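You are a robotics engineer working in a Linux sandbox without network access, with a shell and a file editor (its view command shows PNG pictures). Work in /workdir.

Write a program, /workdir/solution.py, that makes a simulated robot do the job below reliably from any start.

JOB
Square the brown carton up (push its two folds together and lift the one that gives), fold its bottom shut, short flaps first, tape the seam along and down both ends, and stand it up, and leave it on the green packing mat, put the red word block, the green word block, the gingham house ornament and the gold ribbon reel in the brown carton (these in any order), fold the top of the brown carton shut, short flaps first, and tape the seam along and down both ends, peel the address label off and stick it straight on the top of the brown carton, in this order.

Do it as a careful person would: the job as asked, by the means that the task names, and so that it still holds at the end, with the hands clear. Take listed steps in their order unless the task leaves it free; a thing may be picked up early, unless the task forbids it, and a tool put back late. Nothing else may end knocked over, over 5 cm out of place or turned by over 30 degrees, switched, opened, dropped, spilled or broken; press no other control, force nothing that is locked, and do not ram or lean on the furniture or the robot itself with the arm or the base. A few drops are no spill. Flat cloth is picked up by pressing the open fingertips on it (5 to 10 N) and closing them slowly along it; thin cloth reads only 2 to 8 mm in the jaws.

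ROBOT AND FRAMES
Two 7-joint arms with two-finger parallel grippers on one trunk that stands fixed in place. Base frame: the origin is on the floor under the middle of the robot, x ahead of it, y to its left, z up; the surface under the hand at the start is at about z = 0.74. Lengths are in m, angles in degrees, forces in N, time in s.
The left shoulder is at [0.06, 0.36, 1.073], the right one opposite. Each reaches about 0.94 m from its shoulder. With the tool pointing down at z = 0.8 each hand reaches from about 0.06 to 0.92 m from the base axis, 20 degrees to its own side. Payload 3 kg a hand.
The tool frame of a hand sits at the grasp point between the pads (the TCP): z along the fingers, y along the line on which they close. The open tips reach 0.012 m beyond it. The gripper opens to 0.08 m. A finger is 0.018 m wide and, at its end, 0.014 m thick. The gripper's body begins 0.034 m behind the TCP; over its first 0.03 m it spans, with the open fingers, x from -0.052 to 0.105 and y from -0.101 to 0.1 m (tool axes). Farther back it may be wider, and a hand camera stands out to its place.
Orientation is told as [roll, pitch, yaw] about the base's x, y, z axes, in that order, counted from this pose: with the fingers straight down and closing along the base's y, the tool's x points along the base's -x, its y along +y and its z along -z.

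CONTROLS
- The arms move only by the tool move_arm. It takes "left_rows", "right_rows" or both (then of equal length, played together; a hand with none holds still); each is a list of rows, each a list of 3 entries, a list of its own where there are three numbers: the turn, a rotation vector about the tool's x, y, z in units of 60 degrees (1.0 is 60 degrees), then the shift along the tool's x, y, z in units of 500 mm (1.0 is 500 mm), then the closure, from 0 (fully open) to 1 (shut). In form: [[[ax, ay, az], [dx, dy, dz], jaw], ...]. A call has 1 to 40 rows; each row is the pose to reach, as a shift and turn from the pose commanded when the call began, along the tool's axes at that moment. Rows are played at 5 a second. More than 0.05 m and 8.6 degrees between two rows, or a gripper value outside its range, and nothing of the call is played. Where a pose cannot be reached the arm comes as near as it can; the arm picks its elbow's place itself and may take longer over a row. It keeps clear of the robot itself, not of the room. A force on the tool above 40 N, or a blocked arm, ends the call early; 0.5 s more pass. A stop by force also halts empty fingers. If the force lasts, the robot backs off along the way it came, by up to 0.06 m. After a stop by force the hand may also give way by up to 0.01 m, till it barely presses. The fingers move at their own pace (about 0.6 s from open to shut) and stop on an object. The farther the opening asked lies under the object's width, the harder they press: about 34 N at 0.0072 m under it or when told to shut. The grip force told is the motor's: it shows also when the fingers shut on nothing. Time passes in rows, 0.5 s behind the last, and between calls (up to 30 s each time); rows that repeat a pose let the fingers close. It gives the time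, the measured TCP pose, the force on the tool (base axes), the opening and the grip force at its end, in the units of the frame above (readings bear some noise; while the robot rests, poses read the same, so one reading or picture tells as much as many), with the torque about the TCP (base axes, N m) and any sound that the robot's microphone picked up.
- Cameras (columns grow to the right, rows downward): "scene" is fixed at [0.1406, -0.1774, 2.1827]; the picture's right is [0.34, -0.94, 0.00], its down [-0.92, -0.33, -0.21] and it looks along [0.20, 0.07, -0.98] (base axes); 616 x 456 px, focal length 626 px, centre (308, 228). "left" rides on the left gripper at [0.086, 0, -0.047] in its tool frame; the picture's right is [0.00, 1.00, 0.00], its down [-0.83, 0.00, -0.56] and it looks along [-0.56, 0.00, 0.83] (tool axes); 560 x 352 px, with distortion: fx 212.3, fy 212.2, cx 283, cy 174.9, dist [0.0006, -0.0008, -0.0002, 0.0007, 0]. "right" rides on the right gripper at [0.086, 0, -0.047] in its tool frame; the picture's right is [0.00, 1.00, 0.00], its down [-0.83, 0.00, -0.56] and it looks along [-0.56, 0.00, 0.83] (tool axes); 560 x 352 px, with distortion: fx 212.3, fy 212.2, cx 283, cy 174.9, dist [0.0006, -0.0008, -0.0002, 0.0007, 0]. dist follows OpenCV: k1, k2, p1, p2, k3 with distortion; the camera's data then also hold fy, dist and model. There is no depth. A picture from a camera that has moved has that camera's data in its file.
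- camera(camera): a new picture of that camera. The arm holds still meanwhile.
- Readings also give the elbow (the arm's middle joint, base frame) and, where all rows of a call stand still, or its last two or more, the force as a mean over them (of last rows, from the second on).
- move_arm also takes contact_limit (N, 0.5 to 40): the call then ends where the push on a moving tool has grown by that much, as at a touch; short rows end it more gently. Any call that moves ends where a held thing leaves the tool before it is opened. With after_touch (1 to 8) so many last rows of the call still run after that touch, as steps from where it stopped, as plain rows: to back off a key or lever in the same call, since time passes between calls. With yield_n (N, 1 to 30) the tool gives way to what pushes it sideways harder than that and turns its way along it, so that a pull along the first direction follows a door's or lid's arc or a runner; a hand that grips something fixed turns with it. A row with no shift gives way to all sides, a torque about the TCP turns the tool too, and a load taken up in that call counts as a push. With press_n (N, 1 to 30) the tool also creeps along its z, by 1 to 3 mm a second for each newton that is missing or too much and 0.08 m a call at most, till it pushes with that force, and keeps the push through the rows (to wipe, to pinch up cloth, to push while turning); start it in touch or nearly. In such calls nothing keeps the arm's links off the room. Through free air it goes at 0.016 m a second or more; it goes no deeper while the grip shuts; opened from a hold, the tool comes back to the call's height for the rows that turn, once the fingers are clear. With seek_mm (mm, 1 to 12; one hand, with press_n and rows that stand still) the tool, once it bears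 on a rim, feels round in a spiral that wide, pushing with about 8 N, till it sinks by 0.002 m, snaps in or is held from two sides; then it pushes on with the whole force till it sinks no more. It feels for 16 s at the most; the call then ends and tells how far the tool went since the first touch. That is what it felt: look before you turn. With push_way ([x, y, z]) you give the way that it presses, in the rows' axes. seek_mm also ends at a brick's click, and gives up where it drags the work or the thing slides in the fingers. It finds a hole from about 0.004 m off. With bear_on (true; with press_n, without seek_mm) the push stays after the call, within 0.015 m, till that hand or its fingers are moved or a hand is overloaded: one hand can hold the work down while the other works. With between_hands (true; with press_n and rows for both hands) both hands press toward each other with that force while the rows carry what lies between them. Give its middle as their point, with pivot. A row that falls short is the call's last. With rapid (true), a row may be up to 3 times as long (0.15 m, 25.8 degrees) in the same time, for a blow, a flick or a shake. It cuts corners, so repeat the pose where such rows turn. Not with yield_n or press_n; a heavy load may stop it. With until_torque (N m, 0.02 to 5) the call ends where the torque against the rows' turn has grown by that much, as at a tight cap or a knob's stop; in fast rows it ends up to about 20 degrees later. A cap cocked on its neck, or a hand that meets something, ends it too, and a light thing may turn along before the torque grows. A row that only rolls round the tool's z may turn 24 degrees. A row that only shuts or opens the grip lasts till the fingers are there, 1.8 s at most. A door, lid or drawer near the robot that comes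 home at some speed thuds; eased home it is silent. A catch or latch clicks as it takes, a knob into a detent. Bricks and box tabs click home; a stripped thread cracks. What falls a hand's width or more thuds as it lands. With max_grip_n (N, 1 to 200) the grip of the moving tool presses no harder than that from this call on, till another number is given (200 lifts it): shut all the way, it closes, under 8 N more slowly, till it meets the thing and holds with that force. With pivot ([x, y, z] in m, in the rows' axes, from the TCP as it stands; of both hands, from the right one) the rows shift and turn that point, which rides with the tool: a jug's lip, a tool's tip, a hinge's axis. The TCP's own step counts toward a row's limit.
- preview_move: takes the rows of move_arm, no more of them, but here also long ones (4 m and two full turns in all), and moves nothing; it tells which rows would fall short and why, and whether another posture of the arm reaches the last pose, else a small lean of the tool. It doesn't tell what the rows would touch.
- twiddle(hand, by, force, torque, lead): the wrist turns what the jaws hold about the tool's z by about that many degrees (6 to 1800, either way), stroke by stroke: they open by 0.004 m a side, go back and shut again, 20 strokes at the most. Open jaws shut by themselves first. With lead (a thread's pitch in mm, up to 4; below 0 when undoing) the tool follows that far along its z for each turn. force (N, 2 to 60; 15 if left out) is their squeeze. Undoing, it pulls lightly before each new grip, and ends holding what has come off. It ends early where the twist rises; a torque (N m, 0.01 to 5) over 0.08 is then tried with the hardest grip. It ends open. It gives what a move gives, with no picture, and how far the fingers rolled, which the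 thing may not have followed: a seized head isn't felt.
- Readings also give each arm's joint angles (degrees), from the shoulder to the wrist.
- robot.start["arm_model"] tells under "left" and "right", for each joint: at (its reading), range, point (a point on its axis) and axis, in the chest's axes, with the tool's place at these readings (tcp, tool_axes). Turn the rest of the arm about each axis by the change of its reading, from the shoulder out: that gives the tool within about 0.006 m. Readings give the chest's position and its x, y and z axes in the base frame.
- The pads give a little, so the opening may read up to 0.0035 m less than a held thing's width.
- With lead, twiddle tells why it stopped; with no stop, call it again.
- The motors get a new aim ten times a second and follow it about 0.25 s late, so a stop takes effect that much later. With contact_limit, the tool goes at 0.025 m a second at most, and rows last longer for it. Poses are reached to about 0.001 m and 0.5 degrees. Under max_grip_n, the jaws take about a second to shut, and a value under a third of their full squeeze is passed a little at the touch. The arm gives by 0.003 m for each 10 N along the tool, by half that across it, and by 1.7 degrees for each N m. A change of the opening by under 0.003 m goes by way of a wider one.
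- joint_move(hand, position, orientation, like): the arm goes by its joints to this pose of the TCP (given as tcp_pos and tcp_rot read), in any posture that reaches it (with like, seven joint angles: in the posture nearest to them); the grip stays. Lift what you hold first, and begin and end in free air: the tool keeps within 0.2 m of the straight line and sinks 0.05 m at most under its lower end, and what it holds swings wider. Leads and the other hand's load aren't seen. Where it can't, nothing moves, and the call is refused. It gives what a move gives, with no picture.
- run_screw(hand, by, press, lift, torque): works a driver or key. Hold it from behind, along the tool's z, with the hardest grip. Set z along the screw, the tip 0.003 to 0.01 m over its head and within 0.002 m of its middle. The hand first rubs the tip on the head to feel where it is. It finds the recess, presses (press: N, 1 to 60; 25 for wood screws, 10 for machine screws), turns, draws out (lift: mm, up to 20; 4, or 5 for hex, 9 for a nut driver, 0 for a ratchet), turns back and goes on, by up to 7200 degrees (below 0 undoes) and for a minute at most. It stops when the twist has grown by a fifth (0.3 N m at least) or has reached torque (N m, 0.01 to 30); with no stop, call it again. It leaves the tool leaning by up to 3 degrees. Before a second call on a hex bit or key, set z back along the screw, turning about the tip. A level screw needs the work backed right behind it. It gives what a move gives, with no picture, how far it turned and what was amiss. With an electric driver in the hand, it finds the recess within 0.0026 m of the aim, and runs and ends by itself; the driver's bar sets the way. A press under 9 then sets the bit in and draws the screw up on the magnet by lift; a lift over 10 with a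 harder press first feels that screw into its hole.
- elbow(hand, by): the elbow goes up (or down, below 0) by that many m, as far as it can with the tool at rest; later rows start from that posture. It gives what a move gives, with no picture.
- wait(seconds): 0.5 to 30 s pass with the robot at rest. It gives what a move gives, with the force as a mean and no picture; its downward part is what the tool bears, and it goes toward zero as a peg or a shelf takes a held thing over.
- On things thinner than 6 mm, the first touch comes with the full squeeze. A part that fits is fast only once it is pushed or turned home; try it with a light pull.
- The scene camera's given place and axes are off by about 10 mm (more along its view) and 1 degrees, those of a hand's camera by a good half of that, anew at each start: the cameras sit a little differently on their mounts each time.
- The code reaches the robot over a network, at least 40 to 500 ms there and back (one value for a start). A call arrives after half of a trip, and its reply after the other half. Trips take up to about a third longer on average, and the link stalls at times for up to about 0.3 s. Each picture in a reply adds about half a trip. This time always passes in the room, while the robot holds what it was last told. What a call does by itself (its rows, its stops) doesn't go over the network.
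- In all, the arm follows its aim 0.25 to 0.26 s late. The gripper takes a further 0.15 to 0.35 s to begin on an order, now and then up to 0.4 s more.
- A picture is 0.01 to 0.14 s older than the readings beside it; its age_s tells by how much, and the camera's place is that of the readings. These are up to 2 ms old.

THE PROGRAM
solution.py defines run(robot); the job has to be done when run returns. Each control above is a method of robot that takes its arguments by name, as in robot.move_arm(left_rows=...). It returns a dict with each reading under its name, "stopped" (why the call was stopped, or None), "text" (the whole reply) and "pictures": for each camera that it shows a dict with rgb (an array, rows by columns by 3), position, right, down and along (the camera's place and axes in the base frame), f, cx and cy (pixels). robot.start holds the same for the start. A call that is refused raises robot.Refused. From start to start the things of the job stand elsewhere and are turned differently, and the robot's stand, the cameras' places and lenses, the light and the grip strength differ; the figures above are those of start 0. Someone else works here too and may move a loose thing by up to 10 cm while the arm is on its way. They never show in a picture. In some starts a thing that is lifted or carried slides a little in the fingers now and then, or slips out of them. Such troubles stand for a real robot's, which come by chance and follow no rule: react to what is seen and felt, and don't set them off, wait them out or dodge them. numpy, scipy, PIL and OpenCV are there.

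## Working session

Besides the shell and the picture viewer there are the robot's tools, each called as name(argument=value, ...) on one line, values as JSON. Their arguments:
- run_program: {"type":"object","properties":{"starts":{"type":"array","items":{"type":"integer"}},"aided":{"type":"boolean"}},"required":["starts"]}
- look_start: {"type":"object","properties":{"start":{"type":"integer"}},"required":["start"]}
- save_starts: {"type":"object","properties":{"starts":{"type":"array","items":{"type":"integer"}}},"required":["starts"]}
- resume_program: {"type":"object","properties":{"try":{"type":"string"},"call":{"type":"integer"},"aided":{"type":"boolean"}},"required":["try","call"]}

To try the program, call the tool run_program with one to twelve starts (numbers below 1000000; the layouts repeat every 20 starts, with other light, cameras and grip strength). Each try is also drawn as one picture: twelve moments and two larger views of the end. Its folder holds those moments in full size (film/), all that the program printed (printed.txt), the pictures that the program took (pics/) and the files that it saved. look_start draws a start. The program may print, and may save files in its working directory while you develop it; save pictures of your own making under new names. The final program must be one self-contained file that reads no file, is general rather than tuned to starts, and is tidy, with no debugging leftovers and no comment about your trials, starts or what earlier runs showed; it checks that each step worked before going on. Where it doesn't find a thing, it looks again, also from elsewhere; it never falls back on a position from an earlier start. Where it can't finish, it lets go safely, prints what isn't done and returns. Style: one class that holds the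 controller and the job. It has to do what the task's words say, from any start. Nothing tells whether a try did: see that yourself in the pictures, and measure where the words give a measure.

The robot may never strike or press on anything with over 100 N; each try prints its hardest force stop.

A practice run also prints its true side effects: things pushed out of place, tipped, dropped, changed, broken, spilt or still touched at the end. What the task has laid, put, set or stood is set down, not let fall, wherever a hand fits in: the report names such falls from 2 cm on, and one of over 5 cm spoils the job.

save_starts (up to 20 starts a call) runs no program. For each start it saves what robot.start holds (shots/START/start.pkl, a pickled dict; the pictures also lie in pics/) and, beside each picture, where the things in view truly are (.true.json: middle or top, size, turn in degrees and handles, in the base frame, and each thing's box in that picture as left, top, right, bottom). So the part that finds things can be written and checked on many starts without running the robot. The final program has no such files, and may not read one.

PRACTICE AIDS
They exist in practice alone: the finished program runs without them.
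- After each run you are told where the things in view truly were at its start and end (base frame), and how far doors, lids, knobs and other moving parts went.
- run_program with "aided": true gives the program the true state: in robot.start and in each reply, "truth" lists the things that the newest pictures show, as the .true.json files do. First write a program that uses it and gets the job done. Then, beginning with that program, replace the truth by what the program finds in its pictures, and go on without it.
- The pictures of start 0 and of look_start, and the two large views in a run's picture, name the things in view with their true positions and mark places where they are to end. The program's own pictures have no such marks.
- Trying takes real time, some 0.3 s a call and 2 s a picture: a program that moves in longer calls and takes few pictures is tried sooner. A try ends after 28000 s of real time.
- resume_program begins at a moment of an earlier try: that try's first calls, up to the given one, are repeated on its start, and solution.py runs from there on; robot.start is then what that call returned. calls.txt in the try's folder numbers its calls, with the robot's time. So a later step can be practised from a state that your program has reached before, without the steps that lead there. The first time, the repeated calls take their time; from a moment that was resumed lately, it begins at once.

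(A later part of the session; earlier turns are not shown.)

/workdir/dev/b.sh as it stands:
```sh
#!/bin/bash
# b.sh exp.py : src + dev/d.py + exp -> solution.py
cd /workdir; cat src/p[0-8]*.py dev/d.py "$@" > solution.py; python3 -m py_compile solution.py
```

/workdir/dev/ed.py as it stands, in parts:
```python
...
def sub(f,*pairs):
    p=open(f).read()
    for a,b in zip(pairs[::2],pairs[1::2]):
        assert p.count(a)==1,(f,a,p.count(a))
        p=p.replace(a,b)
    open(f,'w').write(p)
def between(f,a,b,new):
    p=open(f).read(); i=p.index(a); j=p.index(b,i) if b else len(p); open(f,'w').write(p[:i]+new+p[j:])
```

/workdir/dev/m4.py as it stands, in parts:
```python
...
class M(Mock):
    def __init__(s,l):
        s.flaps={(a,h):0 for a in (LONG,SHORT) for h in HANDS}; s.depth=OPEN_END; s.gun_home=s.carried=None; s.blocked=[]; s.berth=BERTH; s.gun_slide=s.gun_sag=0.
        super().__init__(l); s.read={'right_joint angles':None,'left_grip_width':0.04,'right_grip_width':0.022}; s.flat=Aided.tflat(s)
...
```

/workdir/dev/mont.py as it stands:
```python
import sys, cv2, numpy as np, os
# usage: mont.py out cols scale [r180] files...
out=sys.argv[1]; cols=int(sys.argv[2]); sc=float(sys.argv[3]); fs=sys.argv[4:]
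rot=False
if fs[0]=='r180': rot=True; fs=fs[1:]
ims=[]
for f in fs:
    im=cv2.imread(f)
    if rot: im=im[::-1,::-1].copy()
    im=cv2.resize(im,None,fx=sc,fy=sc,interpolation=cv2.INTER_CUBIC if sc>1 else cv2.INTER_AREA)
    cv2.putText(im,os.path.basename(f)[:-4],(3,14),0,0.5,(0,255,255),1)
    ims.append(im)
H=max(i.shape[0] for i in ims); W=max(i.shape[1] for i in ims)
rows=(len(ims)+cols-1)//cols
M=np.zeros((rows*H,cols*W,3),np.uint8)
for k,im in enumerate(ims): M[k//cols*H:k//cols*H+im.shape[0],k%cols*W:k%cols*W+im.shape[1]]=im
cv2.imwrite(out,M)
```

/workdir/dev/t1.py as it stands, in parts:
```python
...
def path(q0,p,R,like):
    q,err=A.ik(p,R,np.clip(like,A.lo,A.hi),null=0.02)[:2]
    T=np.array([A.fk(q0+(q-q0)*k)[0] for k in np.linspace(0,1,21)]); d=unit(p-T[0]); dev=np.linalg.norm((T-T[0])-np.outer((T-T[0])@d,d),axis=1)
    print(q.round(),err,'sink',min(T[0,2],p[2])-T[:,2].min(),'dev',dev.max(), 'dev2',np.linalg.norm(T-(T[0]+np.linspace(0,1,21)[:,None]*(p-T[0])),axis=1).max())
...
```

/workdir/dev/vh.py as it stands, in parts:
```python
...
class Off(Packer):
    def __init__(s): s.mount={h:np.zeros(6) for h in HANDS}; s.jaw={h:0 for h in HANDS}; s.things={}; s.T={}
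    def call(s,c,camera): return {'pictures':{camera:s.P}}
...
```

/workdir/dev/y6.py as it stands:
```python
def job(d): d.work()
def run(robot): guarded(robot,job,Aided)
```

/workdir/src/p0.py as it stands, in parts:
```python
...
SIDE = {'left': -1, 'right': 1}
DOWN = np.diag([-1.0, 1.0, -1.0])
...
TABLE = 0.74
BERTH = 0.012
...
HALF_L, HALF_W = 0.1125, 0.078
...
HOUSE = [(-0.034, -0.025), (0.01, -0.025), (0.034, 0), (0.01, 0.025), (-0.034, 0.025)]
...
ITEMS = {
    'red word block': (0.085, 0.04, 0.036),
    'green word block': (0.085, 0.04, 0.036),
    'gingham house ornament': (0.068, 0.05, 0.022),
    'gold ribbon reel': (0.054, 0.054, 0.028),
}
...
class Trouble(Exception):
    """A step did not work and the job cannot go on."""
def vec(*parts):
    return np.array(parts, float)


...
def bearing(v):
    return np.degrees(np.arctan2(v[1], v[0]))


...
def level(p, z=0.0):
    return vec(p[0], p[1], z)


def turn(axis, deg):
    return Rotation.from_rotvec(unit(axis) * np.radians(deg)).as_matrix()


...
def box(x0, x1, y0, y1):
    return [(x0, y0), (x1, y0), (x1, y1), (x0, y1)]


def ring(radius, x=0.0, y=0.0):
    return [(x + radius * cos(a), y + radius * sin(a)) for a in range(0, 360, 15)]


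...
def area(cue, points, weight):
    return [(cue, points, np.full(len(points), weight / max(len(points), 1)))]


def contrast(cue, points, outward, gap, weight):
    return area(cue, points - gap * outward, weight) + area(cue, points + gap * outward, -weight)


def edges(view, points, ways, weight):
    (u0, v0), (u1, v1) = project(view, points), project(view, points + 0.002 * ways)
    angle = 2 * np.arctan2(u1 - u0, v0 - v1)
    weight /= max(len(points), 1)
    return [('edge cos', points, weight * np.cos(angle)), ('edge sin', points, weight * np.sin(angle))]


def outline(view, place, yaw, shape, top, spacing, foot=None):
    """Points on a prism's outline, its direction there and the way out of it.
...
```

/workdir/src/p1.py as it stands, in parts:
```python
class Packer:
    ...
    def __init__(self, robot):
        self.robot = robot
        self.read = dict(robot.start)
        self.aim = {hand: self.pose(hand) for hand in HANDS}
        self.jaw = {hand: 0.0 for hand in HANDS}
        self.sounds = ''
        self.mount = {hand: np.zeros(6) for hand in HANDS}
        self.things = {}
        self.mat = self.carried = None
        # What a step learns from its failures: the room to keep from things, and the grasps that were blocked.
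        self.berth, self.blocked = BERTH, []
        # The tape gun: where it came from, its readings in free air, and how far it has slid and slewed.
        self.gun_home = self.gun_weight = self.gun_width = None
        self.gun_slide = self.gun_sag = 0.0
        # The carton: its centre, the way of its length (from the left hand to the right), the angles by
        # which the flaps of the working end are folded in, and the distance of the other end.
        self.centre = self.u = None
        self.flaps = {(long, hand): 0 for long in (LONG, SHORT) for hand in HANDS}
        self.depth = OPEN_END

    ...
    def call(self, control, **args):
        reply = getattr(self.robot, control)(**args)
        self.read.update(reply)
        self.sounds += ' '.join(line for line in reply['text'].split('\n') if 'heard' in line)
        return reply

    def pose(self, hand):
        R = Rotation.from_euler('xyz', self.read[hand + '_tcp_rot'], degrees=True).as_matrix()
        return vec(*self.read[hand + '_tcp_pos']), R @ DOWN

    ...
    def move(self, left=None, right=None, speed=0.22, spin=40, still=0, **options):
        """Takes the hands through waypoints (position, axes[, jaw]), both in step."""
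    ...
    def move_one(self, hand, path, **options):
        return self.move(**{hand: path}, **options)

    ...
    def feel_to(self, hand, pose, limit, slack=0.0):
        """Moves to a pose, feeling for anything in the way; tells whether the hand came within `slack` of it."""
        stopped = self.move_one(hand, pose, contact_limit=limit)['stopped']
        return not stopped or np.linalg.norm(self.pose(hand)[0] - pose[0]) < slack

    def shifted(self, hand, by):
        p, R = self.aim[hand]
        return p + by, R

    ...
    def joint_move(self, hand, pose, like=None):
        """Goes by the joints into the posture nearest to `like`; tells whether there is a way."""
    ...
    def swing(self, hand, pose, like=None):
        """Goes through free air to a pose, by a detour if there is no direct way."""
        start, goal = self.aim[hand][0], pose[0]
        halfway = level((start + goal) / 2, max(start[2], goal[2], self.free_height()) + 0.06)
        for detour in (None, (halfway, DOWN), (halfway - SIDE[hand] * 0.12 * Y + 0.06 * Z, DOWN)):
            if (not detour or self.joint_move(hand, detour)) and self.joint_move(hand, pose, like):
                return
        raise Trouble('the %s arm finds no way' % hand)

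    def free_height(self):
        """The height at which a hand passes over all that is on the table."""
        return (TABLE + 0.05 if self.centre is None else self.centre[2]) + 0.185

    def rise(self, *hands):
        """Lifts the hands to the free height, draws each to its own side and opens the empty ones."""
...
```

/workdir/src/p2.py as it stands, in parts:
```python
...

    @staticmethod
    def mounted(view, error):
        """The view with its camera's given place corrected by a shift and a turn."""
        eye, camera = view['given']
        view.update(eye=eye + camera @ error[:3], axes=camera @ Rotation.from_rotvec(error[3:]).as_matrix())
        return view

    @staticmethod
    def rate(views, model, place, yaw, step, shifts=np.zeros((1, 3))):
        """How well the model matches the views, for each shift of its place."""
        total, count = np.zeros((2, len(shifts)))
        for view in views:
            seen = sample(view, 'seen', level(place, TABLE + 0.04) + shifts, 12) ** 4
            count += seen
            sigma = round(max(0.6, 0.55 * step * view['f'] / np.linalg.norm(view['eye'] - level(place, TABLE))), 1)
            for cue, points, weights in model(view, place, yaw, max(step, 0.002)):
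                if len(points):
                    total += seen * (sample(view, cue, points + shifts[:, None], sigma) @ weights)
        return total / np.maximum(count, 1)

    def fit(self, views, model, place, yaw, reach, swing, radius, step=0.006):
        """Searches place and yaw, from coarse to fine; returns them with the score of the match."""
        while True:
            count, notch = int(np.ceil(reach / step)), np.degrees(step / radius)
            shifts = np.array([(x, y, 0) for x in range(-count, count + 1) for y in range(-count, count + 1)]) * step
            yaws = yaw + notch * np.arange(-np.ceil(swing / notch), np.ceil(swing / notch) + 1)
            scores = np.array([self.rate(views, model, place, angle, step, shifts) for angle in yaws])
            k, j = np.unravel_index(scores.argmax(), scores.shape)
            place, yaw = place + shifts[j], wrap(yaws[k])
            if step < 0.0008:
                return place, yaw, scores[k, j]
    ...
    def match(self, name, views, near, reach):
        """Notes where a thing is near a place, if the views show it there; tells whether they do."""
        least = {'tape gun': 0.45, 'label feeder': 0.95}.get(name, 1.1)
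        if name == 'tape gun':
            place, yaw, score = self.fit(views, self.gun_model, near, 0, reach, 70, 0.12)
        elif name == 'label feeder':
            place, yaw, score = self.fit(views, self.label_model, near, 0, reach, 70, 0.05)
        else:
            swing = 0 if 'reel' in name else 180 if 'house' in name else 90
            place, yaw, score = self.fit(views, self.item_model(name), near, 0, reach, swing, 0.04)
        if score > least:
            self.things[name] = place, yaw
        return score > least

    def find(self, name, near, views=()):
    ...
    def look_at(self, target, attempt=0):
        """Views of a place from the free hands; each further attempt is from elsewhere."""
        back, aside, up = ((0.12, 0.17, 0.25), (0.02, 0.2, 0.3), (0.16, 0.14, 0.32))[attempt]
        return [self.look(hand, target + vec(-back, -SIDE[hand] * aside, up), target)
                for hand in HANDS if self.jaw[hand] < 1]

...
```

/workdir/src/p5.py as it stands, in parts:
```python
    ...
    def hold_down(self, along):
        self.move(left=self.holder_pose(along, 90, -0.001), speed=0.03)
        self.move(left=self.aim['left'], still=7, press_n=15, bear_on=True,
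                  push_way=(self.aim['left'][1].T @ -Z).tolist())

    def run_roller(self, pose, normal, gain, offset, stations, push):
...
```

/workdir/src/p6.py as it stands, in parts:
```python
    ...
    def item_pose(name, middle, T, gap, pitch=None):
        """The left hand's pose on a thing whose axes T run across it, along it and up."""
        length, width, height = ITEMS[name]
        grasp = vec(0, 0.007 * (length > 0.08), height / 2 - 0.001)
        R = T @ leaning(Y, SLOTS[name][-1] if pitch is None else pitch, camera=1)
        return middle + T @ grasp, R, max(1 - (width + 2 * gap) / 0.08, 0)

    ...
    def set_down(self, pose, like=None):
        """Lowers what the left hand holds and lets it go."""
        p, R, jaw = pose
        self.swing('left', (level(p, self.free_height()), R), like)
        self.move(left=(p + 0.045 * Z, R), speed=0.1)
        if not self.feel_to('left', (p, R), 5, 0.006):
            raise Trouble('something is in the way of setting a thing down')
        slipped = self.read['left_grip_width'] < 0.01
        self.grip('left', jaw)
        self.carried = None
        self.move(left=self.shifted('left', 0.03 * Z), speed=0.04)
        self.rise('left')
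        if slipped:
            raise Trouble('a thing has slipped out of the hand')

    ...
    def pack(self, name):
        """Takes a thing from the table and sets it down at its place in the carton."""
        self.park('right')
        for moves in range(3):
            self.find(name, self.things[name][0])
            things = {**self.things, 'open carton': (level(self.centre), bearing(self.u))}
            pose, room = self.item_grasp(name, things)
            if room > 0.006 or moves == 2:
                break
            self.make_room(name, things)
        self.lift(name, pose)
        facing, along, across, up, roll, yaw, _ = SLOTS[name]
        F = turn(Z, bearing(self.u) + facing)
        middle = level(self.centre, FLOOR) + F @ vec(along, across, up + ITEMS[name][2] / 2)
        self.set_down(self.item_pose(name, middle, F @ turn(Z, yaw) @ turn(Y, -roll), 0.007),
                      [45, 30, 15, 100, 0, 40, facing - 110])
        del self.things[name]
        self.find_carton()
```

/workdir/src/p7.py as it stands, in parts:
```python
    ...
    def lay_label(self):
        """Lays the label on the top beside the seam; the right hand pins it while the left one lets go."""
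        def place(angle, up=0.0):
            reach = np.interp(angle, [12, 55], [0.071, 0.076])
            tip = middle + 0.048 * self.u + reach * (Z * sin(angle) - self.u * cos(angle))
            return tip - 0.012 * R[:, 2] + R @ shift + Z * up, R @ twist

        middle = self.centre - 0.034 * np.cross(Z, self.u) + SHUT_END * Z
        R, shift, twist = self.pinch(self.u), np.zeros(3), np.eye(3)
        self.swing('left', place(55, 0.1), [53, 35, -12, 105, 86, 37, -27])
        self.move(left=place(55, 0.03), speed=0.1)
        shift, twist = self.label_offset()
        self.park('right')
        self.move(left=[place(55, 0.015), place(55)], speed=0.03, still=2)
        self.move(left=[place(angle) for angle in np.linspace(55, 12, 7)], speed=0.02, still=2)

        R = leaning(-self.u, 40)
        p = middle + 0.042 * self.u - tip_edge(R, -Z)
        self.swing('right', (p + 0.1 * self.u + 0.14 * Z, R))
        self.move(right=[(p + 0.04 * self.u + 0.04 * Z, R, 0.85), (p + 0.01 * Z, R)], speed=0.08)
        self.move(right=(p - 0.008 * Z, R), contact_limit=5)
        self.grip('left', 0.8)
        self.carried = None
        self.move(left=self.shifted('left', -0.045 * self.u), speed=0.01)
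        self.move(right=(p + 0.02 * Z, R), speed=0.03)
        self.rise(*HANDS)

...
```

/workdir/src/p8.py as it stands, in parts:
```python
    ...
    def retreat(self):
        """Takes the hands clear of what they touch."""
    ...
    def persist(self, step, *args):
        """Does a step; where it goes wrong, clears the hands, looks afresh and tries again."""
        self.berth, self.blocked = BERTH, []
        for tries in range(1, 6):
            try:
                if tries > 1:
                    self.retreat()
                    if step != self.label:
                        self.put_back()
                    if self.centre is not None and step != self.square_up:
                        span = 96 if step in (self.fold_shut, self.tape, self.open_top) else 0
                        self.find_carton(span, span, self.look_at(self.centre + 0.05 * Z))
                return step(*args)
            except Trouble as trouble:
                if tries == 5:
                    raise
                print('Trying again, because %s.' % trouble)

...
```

```bash
cd /workdir; rm -rf src_bak10; cp -r src src_bak10; cat > /tmp/e.py <<'E'
import sys; sys.path.insert(0,'dev'); from ed import *
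sub('src/p1.py','''        start, goal = self.aim[hand][0], pose[0]
        halfway = level((start + goal) / 2, max(start[2], goal[2], self.free_height()) + 0.06)
        for detour in (None, (halfway, DOWN), (halfway - SIDE[hand] * 0.12 * Y + 0.06 * Z, DOWN)):
            if (not detour or self.joint_move(hand, detour)) and self.joint_move(hand, pose, like):
                return
        raise Trouble('the %s arm finds no way' % hand)
''','''        start, goal = self.aim[hand][0], pose[0]
        halfway = level((start + goal) / 2, max(start[2], goal[2], self.free_height()) + 0.06)
        for unwind in (0, 40, 40):
            if unwind:
                p, R = self.aim[hand]
                way = -SIDE[hand] * np.sign(self.read[hand + '_joint angles'][-1] + 45)
                self.move_one(hand, (p + 0.02 * Z, R @ turn(Z, way * unwind)))
            for detour in (None, (halfway, DOWN), (halfway - SIDE[hand] * 0.12 * Y + 0.06 * Z, DOWN)):
                if (not detour or self.joint_move(hand, detour)) and self.joint_move(hand, pose, like):
                    return
        raise Trouble('the %s arm finds no way' % hand)
''',
'"""Goes through free air to a pose, by a detour if there is no direct way."""','"""Goes through free air to a pose; if there is no direct way, by a detour or with the wrist unwound."""',
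'''    def shifted(self, hand, by):''','''    def bear_down(self, hand, force):
        """Presses downward with this force, and keeps pressing till the hand is moved."""
        self.move_one(hand, self.aim[hand], still=7, press_n=force, bear_on=True,
                      push_way=(self.aim[hand][1].T @ -Z).tolist())

    def shifted(self, hand, by):''',
'''if 'heard' in line)
''','''if 'heard' in line)
        if '(left hand): the held thing left the tool' in reply['text']:
            self.carried = None
''')
sub('src/p5.py','''        self.move(left=self.aim['left'], still=7, press_n=15, bear_on=True,
                  push_way=(self.aim['left'][1].T @ -Z).tolist())
''','''        self.bear_down('left', 15)
''')
sub('src/p7.py','''        self.move(right=(p - 0.008 * Z, R), contact_limit=5)
''','''        self.move(right=(p - 0.008 * Z, R), contact_limit=4)
        self.bear_down('right', 6)
''')
E
python3 /tmp/e.py; cat dev/ed.py; grep -h "DROP" runs/080_*/log.txt | cut -c1-120; for d in runs/080_*; do echo $d; grep DROP $d/log.txt | cut -d' ' -f1 | tr '\n' ' '; echo; done
python3 dev/mont.py view/a.png 3 0.9 runs/079_start206/p469_left.png runs/079_start206/p473_left.png runs/080_start208/p237_left.png runs/080_start208/p207_left.png runs/080_start208/p254_left.png runs/080_start206/p220_left.png
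```

```text
import os; os.chdir('/workdir')
def sub(f,*pairs):
    p=open(f).read()
    for a,b in zip(pairs[::2],pairs[1::2]):
        assert p.count(a)==1,(f,a,p.count(a))
        p=p.replace(a,b)
    open(f,'w').write(p)
def between(f,a,b,new):
    p=open(f).read(); i=p.index(a); j=p.index(b,i) if b else len(p); open(f,'w').write(p[:i]+new+p[j:])
#150 DROP red word block [0.441, 0.085, 0.758] 0 [0.74, 0.776]
#165 DROP green word block [0.46, 0.134, 0.758] 0 [0.74, 0.776]
#187 DROP gold ribbon reel [0.544, 0.139, 0.754] 0 [0.74, 0.768]
#232 DROP gold ribbon reel [0.591, 0.116, 0.754] 180 [0.74, 0.768]
#160 DROP red word block [0.402, 0.099, 0.758] 0 [0.74, 0.776]
#175 DROP green word block [0.483, -0.394, 0.02] 90 [0.0, 0.04]
#203 DROP gold ribbon reel [0.467, 0.152, 0.765] 29 [0.735, 0.796]
#218 DROP red word block [0.399, 0.113, 0.782] 90 [0.74, 0.825]
#160 DROP red word block [0.411, 0.18, 0.758] 0 [0.74, 0.776]
#175 DROP green word block [0.44, 0.288, 0.758] 0 [0.74, 0.776]
#190 DROP gingham house ornament [0.507, 0.173, 0.751] 0 [0.74, 0.762]
#205 DROP gold ribbon reel [0.648, 0.212, 0.767] 90 [0.735, 0.798]
#220 DROP red word block [0.44, 0.196, 0.758] 0 [0.74, 0.776]
#235 DROP green word block [0.493, 0.422, 0.76] 90 [0.74, 0.78]
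#250 DROP gingham house ornament [0.376, 0.096, 0.751] 0 [0.74, 0.762]
#151 DROP green word block [0.425, 0.084, 0.758] 0 [0.74, 0.776]
#166 DROP gingham house ornament [0.494, 0.106, 0.751] 0 [0.74, 0.762]
runs/080_start204
#150 #165 #187 #232 
runs/080_start206
#160 #175 #203 #218 
runs/080_start208
#160 #175 #190 #205 #220 #235 #250 
runs/080_start213
#151 #166 
```

View /workdir/view/a.png

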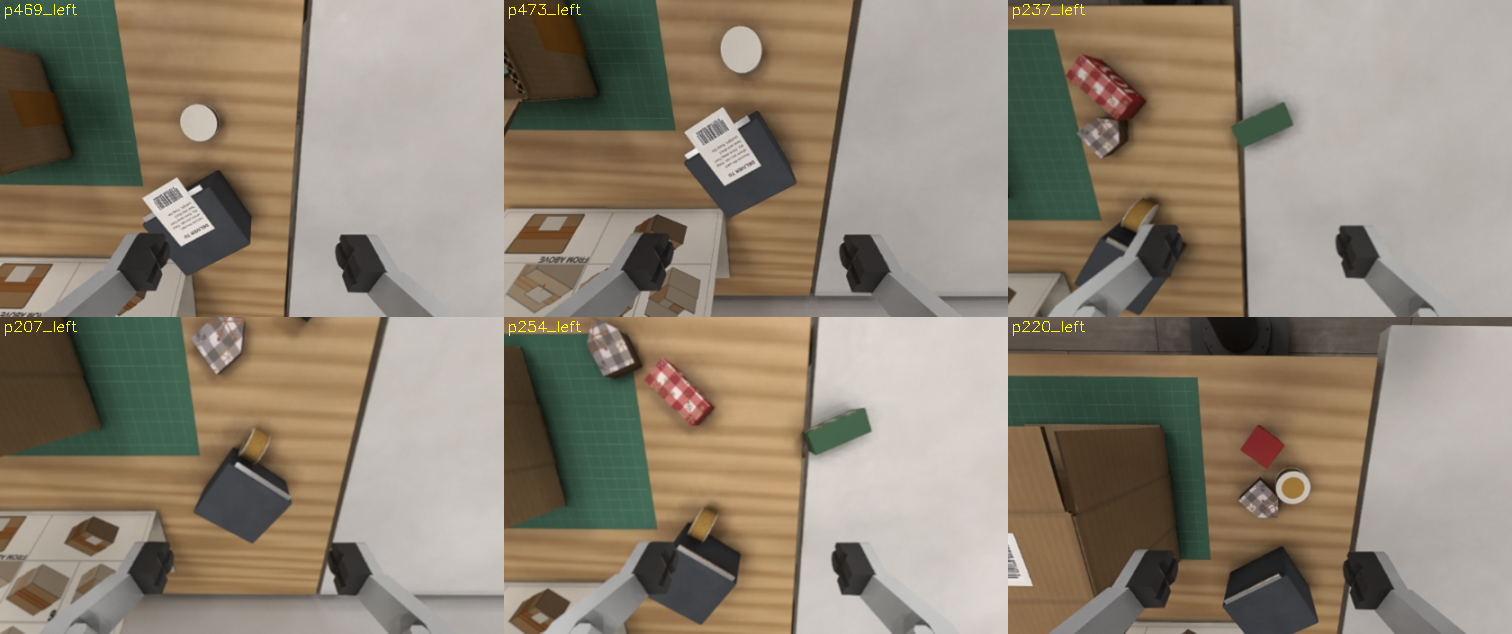

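```bash
cd /workdir; cat > /tmp/e.py <<'E'
import sys; sys.path.insert(0,'dev'); from ed import *
between('src/p2.py','''    @staticmethod
    def item_model(name):''','''    @staticmethod
    def gun_model''','''    @staticmethod
    def item_model(name, fallen=False):
        """A thing to pack, with its pattern up or, if it has fallen, with a plain side up."""
        length, width, height = ITEMS[name]
        shape = (ring(0.027) if 'reel' in name else HOUSE if 'house' in name
                 else box(-length / 2, length / 2, -width / 2, width / 2))

        def model(view, place, yaw, gap):
            top = TABLE + height
            points, ways, outward = outline(view, place, yaw, shape, top, 0.006, TABLE if 'block' in name else None)
            inner = outline(view, place, yaw, np.array(shape) * 0.5, top, 0.008)[0]
            probes = edges(view, points, ways, 0.5)
            if 'block' in name:
                colour, other = ('red', 'green') if 'red' in name else ('green', 'red')
                if fallen:
                    return probes + contrast(colour, points, outward, gap, 1.3)
                light, dark = (level(place, top) + 0.0125 * np.array(squares) @ turn(Z, yaw).T for squares in (
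                    [(x, 0, 0) for x in (-2, 0, 2)], [(x, y, 0) for x in (-3, -1, 1, 3) for y in (-1, 1)]))
                return (probes + contrast(colour, points, outward, gap, 0.8) + area(colour, dark, 0.5)
                        + area(colour, light, -0.5) + area(other, dark, -1.5)
                        + area('bright', light, 1.5) + area('bright', dark, -1.5))
            probes += contrast('pale', points, outward, gap, 1)
            if 'reel' in name:
                return (probes + area('white', points - 0.0045 * outward, 0.7)
                        + area('busy' if fallen else 'foreign', inner, -1))
            return (probes + area('red', inner, -1.5) + area('green', inner, -1)
                    + area('busy', inner, 0.5) + area('pale', inner, 0.4))
        return model

''')
E
python3 /tmp/e.py; dev/b.sh dev/y6.py; cd dev; cat > v12.py <<'E'
from vh import *
import multiprocessing as mp, re
def load(g):
    o=Off(); P=json.load(open(g[:-4]+'.json')); o.mount['left']=vec(*P['mount']); o.jaw['left']=P['jaw']; return o,o.load(g),P
def one(g):
    o,v,P=load(g)
    if P['jaw']>0: return []
    c=v['eye']+v['axes'][:,2]*(TABLE-v['eye'][2])/v['axes'][2,2]; out=[]
    if c[1]<-0.05: return []
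    for name in ('red word block','green word block','gold ribbon reel'):
        p,y,s=o.fit([v],o.item_model(name,True),level(c-0.04*X),0,0.2,0 if 'reel' in name else 90,0.04)
        t=P['truth'].get(name); e=np.linalg.norm((p-vec(*t['centre']))[:2]) if t else 9
        out.append((name.split()[0],round(float(s),2),round(e*1000),t and t['tilt'],g[14:]))
    return out
if __name__=='__main__':
    fs=['/workdir/runs/079_start206/p%d_left.png'%n for n in range(469,480)]+['/workdir/runs/080_start208/p%d_left.png'%n for n in (237,207,254)]+['/workdir/runs/080_start206/p220_left.png','/workdir/runs/080_start204/p234_left.png']
    fs=[f for f in fs if os.path.exists(f)]
    more=sorted(glob.glob('/workdir/runs/07[89]_*/p*_left.png')+glob.glob('/workdir/runs/080_*/p*_left.png')); np.random.seed(0); np.random.shuffle(more)
    with mp.Pool(2) as p:
        for r in p.map(one,fs): print([x[:4] for x in r],r and r[0][4])
        R=sum(p.map(one,more[:260]),[])
    for k in ('red','green','gold'):
        print(k,'false',sorted([x[1:] for x in R if x[0]==k and x[2]>20],reverse=True)[:4]); print('   true',np.percentile([x[1] for x in R if x[0]==k and x[2]<=20],[0,25,50,100]).round(2).tolist())
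E
time OMP_NUM_THREADS=1 python3 v12.py
```

```text
[('red', 0.16, 381, 9), ('green', 0.22, 203, 7), ('gold', 1.79, 1, 180)] 079_start206/p469_left.png
[('red', 0.19, 515, 9), ('green', 0.19, 456, 7), ('gold', 1.54, 1, 180)] 079_start206/p471_left.png
[('red', 0.32, 440, 9), ('green', 0.34, 199, 7), ('gold', 1.88, 1, 180)] 079_start206/p473_left.png
[('red', 0.24, 379, 9), ('green', 0.81, 227, 7), ('gold', 1.73, 1, 180)] 079_start206/p475_left.png
[('red', 0.26, 456, 9), ('green', 0.26, 400, 7), ('gold', 1.98, 1, 180)] 079_start206/p477_left.png
[] []
[('red', 0.36, 34, 0), ('green', 0.96, 1, 90), ('gold', 0.94, 357, 90)] 080_start208/p237_left.png
[('red', 0.23, 311, 0), ('green', 0.7, 265, 0), ('gold', 0.96, 233, 90)] 080_start208/p207_left.png
[('red', 0.91, 1, 0), ('green', 0.89, 3, 90), ('gold', 0.97, 337, 90)] 080_start208/p254_left.png
[('red', 0.68, 22, 90), ('green', 1.03, 389, 90), ('gold', 0.71, 81, 0)] 080_start206/p220_left.png
[('red', 0.39, 4, 0), ('green', 0.64, 245, 0), ('gold', 1.74, 2, 180)] 080_start204/p234_left.png
red false [(0.68, 22, 90, '080_start206/p220_left.png'), (0.58, 21, 90, '080_start206/p230_left.png'), (0.57, 44, 0, '080_start213/p143_left.png'), (0.49, 57, 0, '080_start213/p158_left.png')]
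   true [0.21, 0.7, 0.83, 1.12]
green false [(1.24, 398, 90, '080_start206/p237_left.png'), (1.24, 397, 90, '080_start206/p179_left.png'), (1.18, 169, 0, '080_start213/p168_left.png'), (1.15, 202, 0, '080_start206/p152_left.png')]
   true [0.63, 0.77, 0.86, 1.26]
gold false [(1.07, 193, 0, '079_start213/p450_left.png'), (1.06, 366, 0, '080_start213/p143_left.png'), (1.05, 209, 0, '079_start213/p429_left.png'), (1.03, 194, 0, '080_start204/p224_left.png')]
   true [0.65, 1.49, 1.79, 2.04]
real	0m47.079s
user	1m29.053s
sys	0m2.005s
```

```bash
cd /workdir; cat > /tmp/e.py <<'E'
import sys; sys.path.insert(0,'dev'); from ed import *
sub('src/p2.py','''                    return probes + contrast(colour, points, outward, gap, 1.3)
''','''                    return (probes + contrast(colour, points, outward, gap, 2.5)
                            + area(colour, points + 0.012 * outward, -4))
''')
E
python3 /tmp/e.py; dev/b.sh dev/y6.py; cd dev; time OMP_NUM_THREADS=1 python3 v12.py
```

```text
[('red', 0.16, 381, 9), ('green', 0.16, 322, 7), ('gold', 1.79, 1, 180)] 079_start206/p469_left.png
[('red', 0.19, 515, 9), ('green', 0.19, 456, 7), ('gold', 1.54, 1, 180)] 079_start206/p471_left.png
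[('red', 0.32, 440, 9), ('green', 0.32, 389, 7), ('gold', 1.88, 1, 180)] 079_start206/p473_left.png
[('red', 0.24, 379, 9), ('green', 0.45, 248, 7), ('gold', 1.73, 1, 180)] 079_start206/p475_left.png
[('red', 0.26, 456, 9), ('green', 0.26, 400, 7), ('gold', 1.98, 1, 180)] 079_start206/p477_left.png
[] []
[('red', 0.3, 34, 0), ('green', 1.58, 1, 90), ('gold', 0.94, 357, 90)] 080_start208/p237_left.png
[('red', 0.23, 311, 0), ('green', 0.23, 263, 0), ('gold', 0.96, 233, 90)] 080_start208/p207_left.png
[('red', 1.49, 1, 0), ('green', 1.45, 3, 90), ('gold', 0.97, 337, 90)] 080_start208/p254_left.png
[('red', 1.13, 22, 90), ('green', 1.14, 389, 90), ('gold', 0.71, 81, 0)] 080_start206/p220_left.png
[('red', 0.61, 5, 0), ('green', 1.14, 3, 0), ('gold', 1.74, 2, 180)] 080_start204/p234_left.png
red false [(1.13, 22, 90, '080_start206/p220_left.png'), (0.89, 45, 0, '080_start213/p143_left.png'), (0.84, 27, 90, '080_start206/p230_left.png'), (0.79, 57, 0, '080_start213/p158_left.png')]
   true [0.33, 1.14, 1.37, 1.91]
green false [(1.38, 398, 90, '080_start206/p237_left.png'), (1.37, 397, 90, '080_start206/p179_left.png'), (1.31, 202, 0, '080_start206/p152_left.png'), (1.28, 231, 0, '080_start206/p162_left.png')]
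   true [0.49, 1.18, 1.31, 2.09]
gold false [(1.07, 193, 0, '079_start213/p450_left.png'), (1.06, 366, 0, '080_start213/p143_left.png'), (1.05, 209, 0, '079_start213/p429_left.png'), (1.03, 194, 0, '080_start204/p224_left.png')]
   true [0.65, 1.49, 1.79, 2.04]
real	0m58.134s
user	1m51.493s
sys	0m1.939s
```

```bash
cd /workdir; cat > /tmp/e.py <<'E'
import sys; sys.path.insert(0,'dev'); from ed import *
sub('src/p2.py','''            place, yaw, score = self.fit(views, self.item_model(name), near, 0, reach, swing, 0.04)
''','''            place, yaw, score = self.fit(views, self.item_model(name), near, 0, reach, swing, 0.04)
            if score <= least and self.tries > 1:
                least = 1.3
                place, yaw, score = self.fit(views, self.item_model(name, fallen=True), near, 0, reach, swing, 0.04)
''')
sub('src/p1.py','''        # What a step learns from its failures: the room to keep from things, and the grasps that were blocked.
        self.berth, self.blocked = BERTH, []
''','''        # A step's tries, and what it learns from them: the room to keep from things, and the blocked grasps.
        self.tries, self.berth, self.blocked = 1, BERTH, []
''')
sub('src/p8.py','for tries in range(1, 6):','for self.tries in range(1, 6):','if tries > 1:','if self.tries > 1:','if tries == 5:','if self.tries == 5:')
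sub('src/p6.py','''        if not self.feel_to('left', (p, R), 5, 0.006):
            raise Trouble('something is in the way of setting''','''        if not self.feel_to('left', (p, R), 5, 0.018):
            raise Trouble('something is in the way of setting''',
'''        self.set_down(self.item_pose(name, middle, F @ turn(Z, yaw) @ turn(Y, -roll), 0.007),
                      [45, 30, 15, 100, 0, 40, facing - 110])
''','''        try:
            self.set_down(self.item_pose(name, middle, F @ turn(Z, yaw) @ turn(Y, -roll), 0.007),
                          [45, 30, 15, 100, 0, 40, facing - 110])
        except Trouble:
            if self.carried or (abs((self.aim['left'][0] - self.centre) @ F)[:2] > (HALF_L, HALF_W)).any():
                raise
            self.retreat()
            if self.match(name, self.look_at(level(self.centre, TABLE + 0.1)), level(self.centre), 0.3, beside=True):
                raise
            print('The %s has slipped into the carton.' % name)
''')
E
python3 /tmp/e.py; sed -n 100,135p src/p6.py
```

```text
            goal, T = self.mat + vec(x, y, 0), turn(Z, angle)
            pose = goal + T @ (p - place) + 0.001 * Z, T @ R, jaw
            rooms = [clearance(hand_points(*pose), others), clearance(level(goal, TABLE)[None], others) - 0.05]
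            regrasp, room = self.item_grasp(name, {**things, name: (goal, yaw + angle)})
            cost = self.strain(*pose[:2]) + self.strain(*regrasp[:2]) + 0.02 * np.linalg.norm(goal - place)
            options.append((cost - 2 * min(*rooms, 0.015) - min(room, 0.03), pose, (goal, yaw + angle)))
        _, pose, thing = min(options, key=lambda option: option[0])
        self.lift(name, (p, R, jaw))
        self.set_down(pose)
        self.things[name] = thing

    def pack(self, name):
        """Takes a thing from the table and sets it down at its place in the carton."""
        self.park('right')
        for moves in range(3):
            self.find(name, self.things[name][0])
            things = {**self.things, 'open carton': (level(self.centre), bearing(self.u))}
            pose, room = self.item_grasp(name, things)
            if room > 0.006 or moves == 2:
                break
            self.make_room(name, things)
        self.lift(name, pose)
        facing, along, across, up, roll, yaw, _ = SLOTS[name]
        F = turn(Z, bearing(self.u) + facing)
        middle = level(self.centre, FLOOR) + F @ vec(along, across, up + ITEMS[name][2] / 2)
        try:
            self.set_down(self.item_pose(name, middle, F @ turn(Z, yaw) @ turn(Y, -roll), 0.007),
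                          [45, 30, 15, 100, 0, 40, facing - 110])
        except Trouble:
            if self.carried or (abs((self.aim['left'][0] - self.centre) @ F)[:2] > (HALF_L, HALF_W)).any():
                raise
            self.retreat()
            if self.match(name, self.look_at(level(self.centre, TABLE + 0.1)), level(self.centre), 0.3, beside=True):
                raise
            print('The %s has slipped into the carton.' % name)
        del self.things[name]
```

```bash
cd /workdir; cat > /tmp/e.py <<'E'
import sys; sys.path.insert(0,'dev'); from ed import *
between('src/p6.py','''            if self.carried or (abs(''','''        del self.things[name]
        self.find_carton''','''            if self.carried or not self.over_carton(self.aim['left'][0]):
                raise
            self.retreat()
            views = self.look_at(self.centre + 0.05 * Z)
            if self.match(name, views, level(self.centre), 0.3) and not self.over_carton(self.things[name][0]):
                raise
            print('The %s has slipped out of the hand into the carton.' % name)
''')
sub('src/p6.py','''    def pack(self, name):''','''    def over_carton(self, p):
        return (abs((p - self.centre) @ turn(Z, bearing(self.u)))[:2] < (HALF_L, HALF_W)).all()

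    def pack(self, name):''')
sub('dev/m4.py','s.blocked=[];','s.blocked=[]; s.tries=1;')
sub('dev/vh.py','s.things={};','s.things={}; s.tries=1;')
E
python3 /tmp/e.py; dev/b.sh dev/y6.py; cd dev; time OMP_NUM_THREADS=1 python3 m4.py 2>&1 | cut -c1-330
```

```text
The job is done.
The job is done.
The job is done.
The job is done.
The job is done.
The job is done.
The job is done.
The job is done.
The job is done.
The job is done.
The job is done.
The job is done.
The job is done.
The job is done.
The job is done.
The job is done.
The job is done.
The job is done.
The job is done.
The job is done.
square_0 joint 7:3 14:4 15:4 r[-52, 39, 54, 152, 60, -30, -76][0.462,-0.402,0.769][('take_gun', 1093), ('feel_to', 367)] | clr 18:-13r:gun 7:-12r:gun 9:-12r:gun | arm 10:137 | hand 3:20
look     joint 14:18 15:18 7:21 r[-7, -41, 2, 156, 31, 73, -30][0.375,-0.302,1.084][('look_at', 713), ('joint_move', 392)] | clr 0:206l:feeder 1:206l:feeder 2:206l:feeder | arm 16:263 | hand 0:108
turn_bo0 joint 14:5 15:5 7:6 r[2, -12, 8, 169, 20, 22, -88][0.389,-0.309,0.874][('carry', 922), ('lower', 441)] | clr 8:11r:gun 1:12l:feeder 0:13l:feeder | arm 1:246 | hand 11:148
fold_sh0 joint 4:6 16:8 10:9 r[-3, -32, 26, 168, 35, 31, -43][0.403,-0.251,0.968][('turn_to', 1043), ('carry', 932)] | clr 3:77l:feeder 16:77l:feeder 19:77l:feeder | arm 2:134 | hand 16:23
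tape0    joint 9:9 7:9 18:10 r[3, -9, 0, 165, 1, 7, -2][0.466,-0.345,0.908][('tape', 1214), ('return_gun', 1115)] | clr 0:32r:table 1:32r:table 2:32r:table | arm 4:152 | hand 0:75
stand_u0 joint 17:0 5:1 14:1 r[17, 7, -6, 156, 126, 28, -209][0.44,-0.278,0.822][('roll_over', 971), ('carry', 930)] | clr 9:8r:gun 6:12l:feeder 18:12l:feeder | arm 0:234 | hand 0:148
open_to1 joint 16:23 17:25 11:26 r[-15, -2, 8, 151, 25, 36, -28][0.476,-0.39,0.896][('spread', 1003), ('lower', 441)] | clr 14:19l:feeder 0:22r:gun 1:22r:gun | arm 3:184 | hand 11:31
packred  joint 17:8 2:12 11:15 l[37, -23, 5, 166, -38, 14, -120][0.351,0.079,0.978][('pack', 1342), ('lift', 1293)] | clr 11:12l:block 5:15l:ornament 19:15l:feeder | arm 11:340 | hand 11:111
packgre  joint 5:2 7:6 6:9 l[-1, -25, 5, 172, 37, 45, 46][0.329,0.295,0.901][('pack', 1342), ('lift', 1283)] | clr 19:18l:ornament 13:20l:feeder 12:22l:reel | arm 18:205 | hand 11:120
packgin  joint 12:8 18:22 15:25 l[100, 49, -91, 130, 72, 59, 111][0.588,0.204,0.978][('pack', 1342), ('lift', 1293)] | clr 13:7l:feeder 7:8l:feeder 10:8l:reel | arm 18:237 | hand 11:102
packgol  joint 14:4 13:7 5:10 l[11, -9, 9, 170, -11, 25, -39][0.346,0.261,0.847][('pack', 1342), ('lift', 1293)] | clr 11:8l:feeder 4:11l:feeder 10:16l:feeder | arm 18:247 | hand 12:105
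fold_sh1 joint 16:6 9:6 5:7 r[-3, -33, 19, 168, 30, 32, -44][0.408,-0.276,0.978][('carry', 936), ('rise', 427)] | clr 16:12l:feeder 9:23r:gun 3:25l:feeder | arm 12:134 | hand 1:23
tape1    joint 7:3 9:9 18:10 r[-52, 39, 54, 152, 60, -30, -76][0.462,-0.402,0.769][('take_gun', 1093), ('feel_to', 367)] | clr 0:32r:table 1:32r:table 2:32r:table | arm 18:162 | hand 0:75
put_on_1 joint 16:5 9:6 18:6 r[10, -32, 2, 169, 14, 30, -35][0.408,-0.286,0.978][('carry', 921), ('joint_move', 392)] | clr 16:12l:feeder 9:22r:gun 13:25l:feeder | arm 16:255 | hand 0:163
label1   joint 10:-6 4:3 0:4 l[-25, 8, 43, 129, -52, 17, -209][0.637,0.147,1.022][('label', 1464), ('peel_label', 1387)] | clr 9:19r:gun 7:43r:gun 14:55r:gun | arm 9:199 | hand 0:18
press_l1 joint 7:28 8:28 9:28 l[4, -28, 0, 146, 0, 63, 4][0.45,0.335,1.08][('park', 450), ('joint_move', 392)] | clr 18:72l:feeder 9:91l:gun 13:101l:feeder | arm 7:282 | hand 0:108
real	1m29.299s
user	2m37.283s
sys	0m6.403s
```

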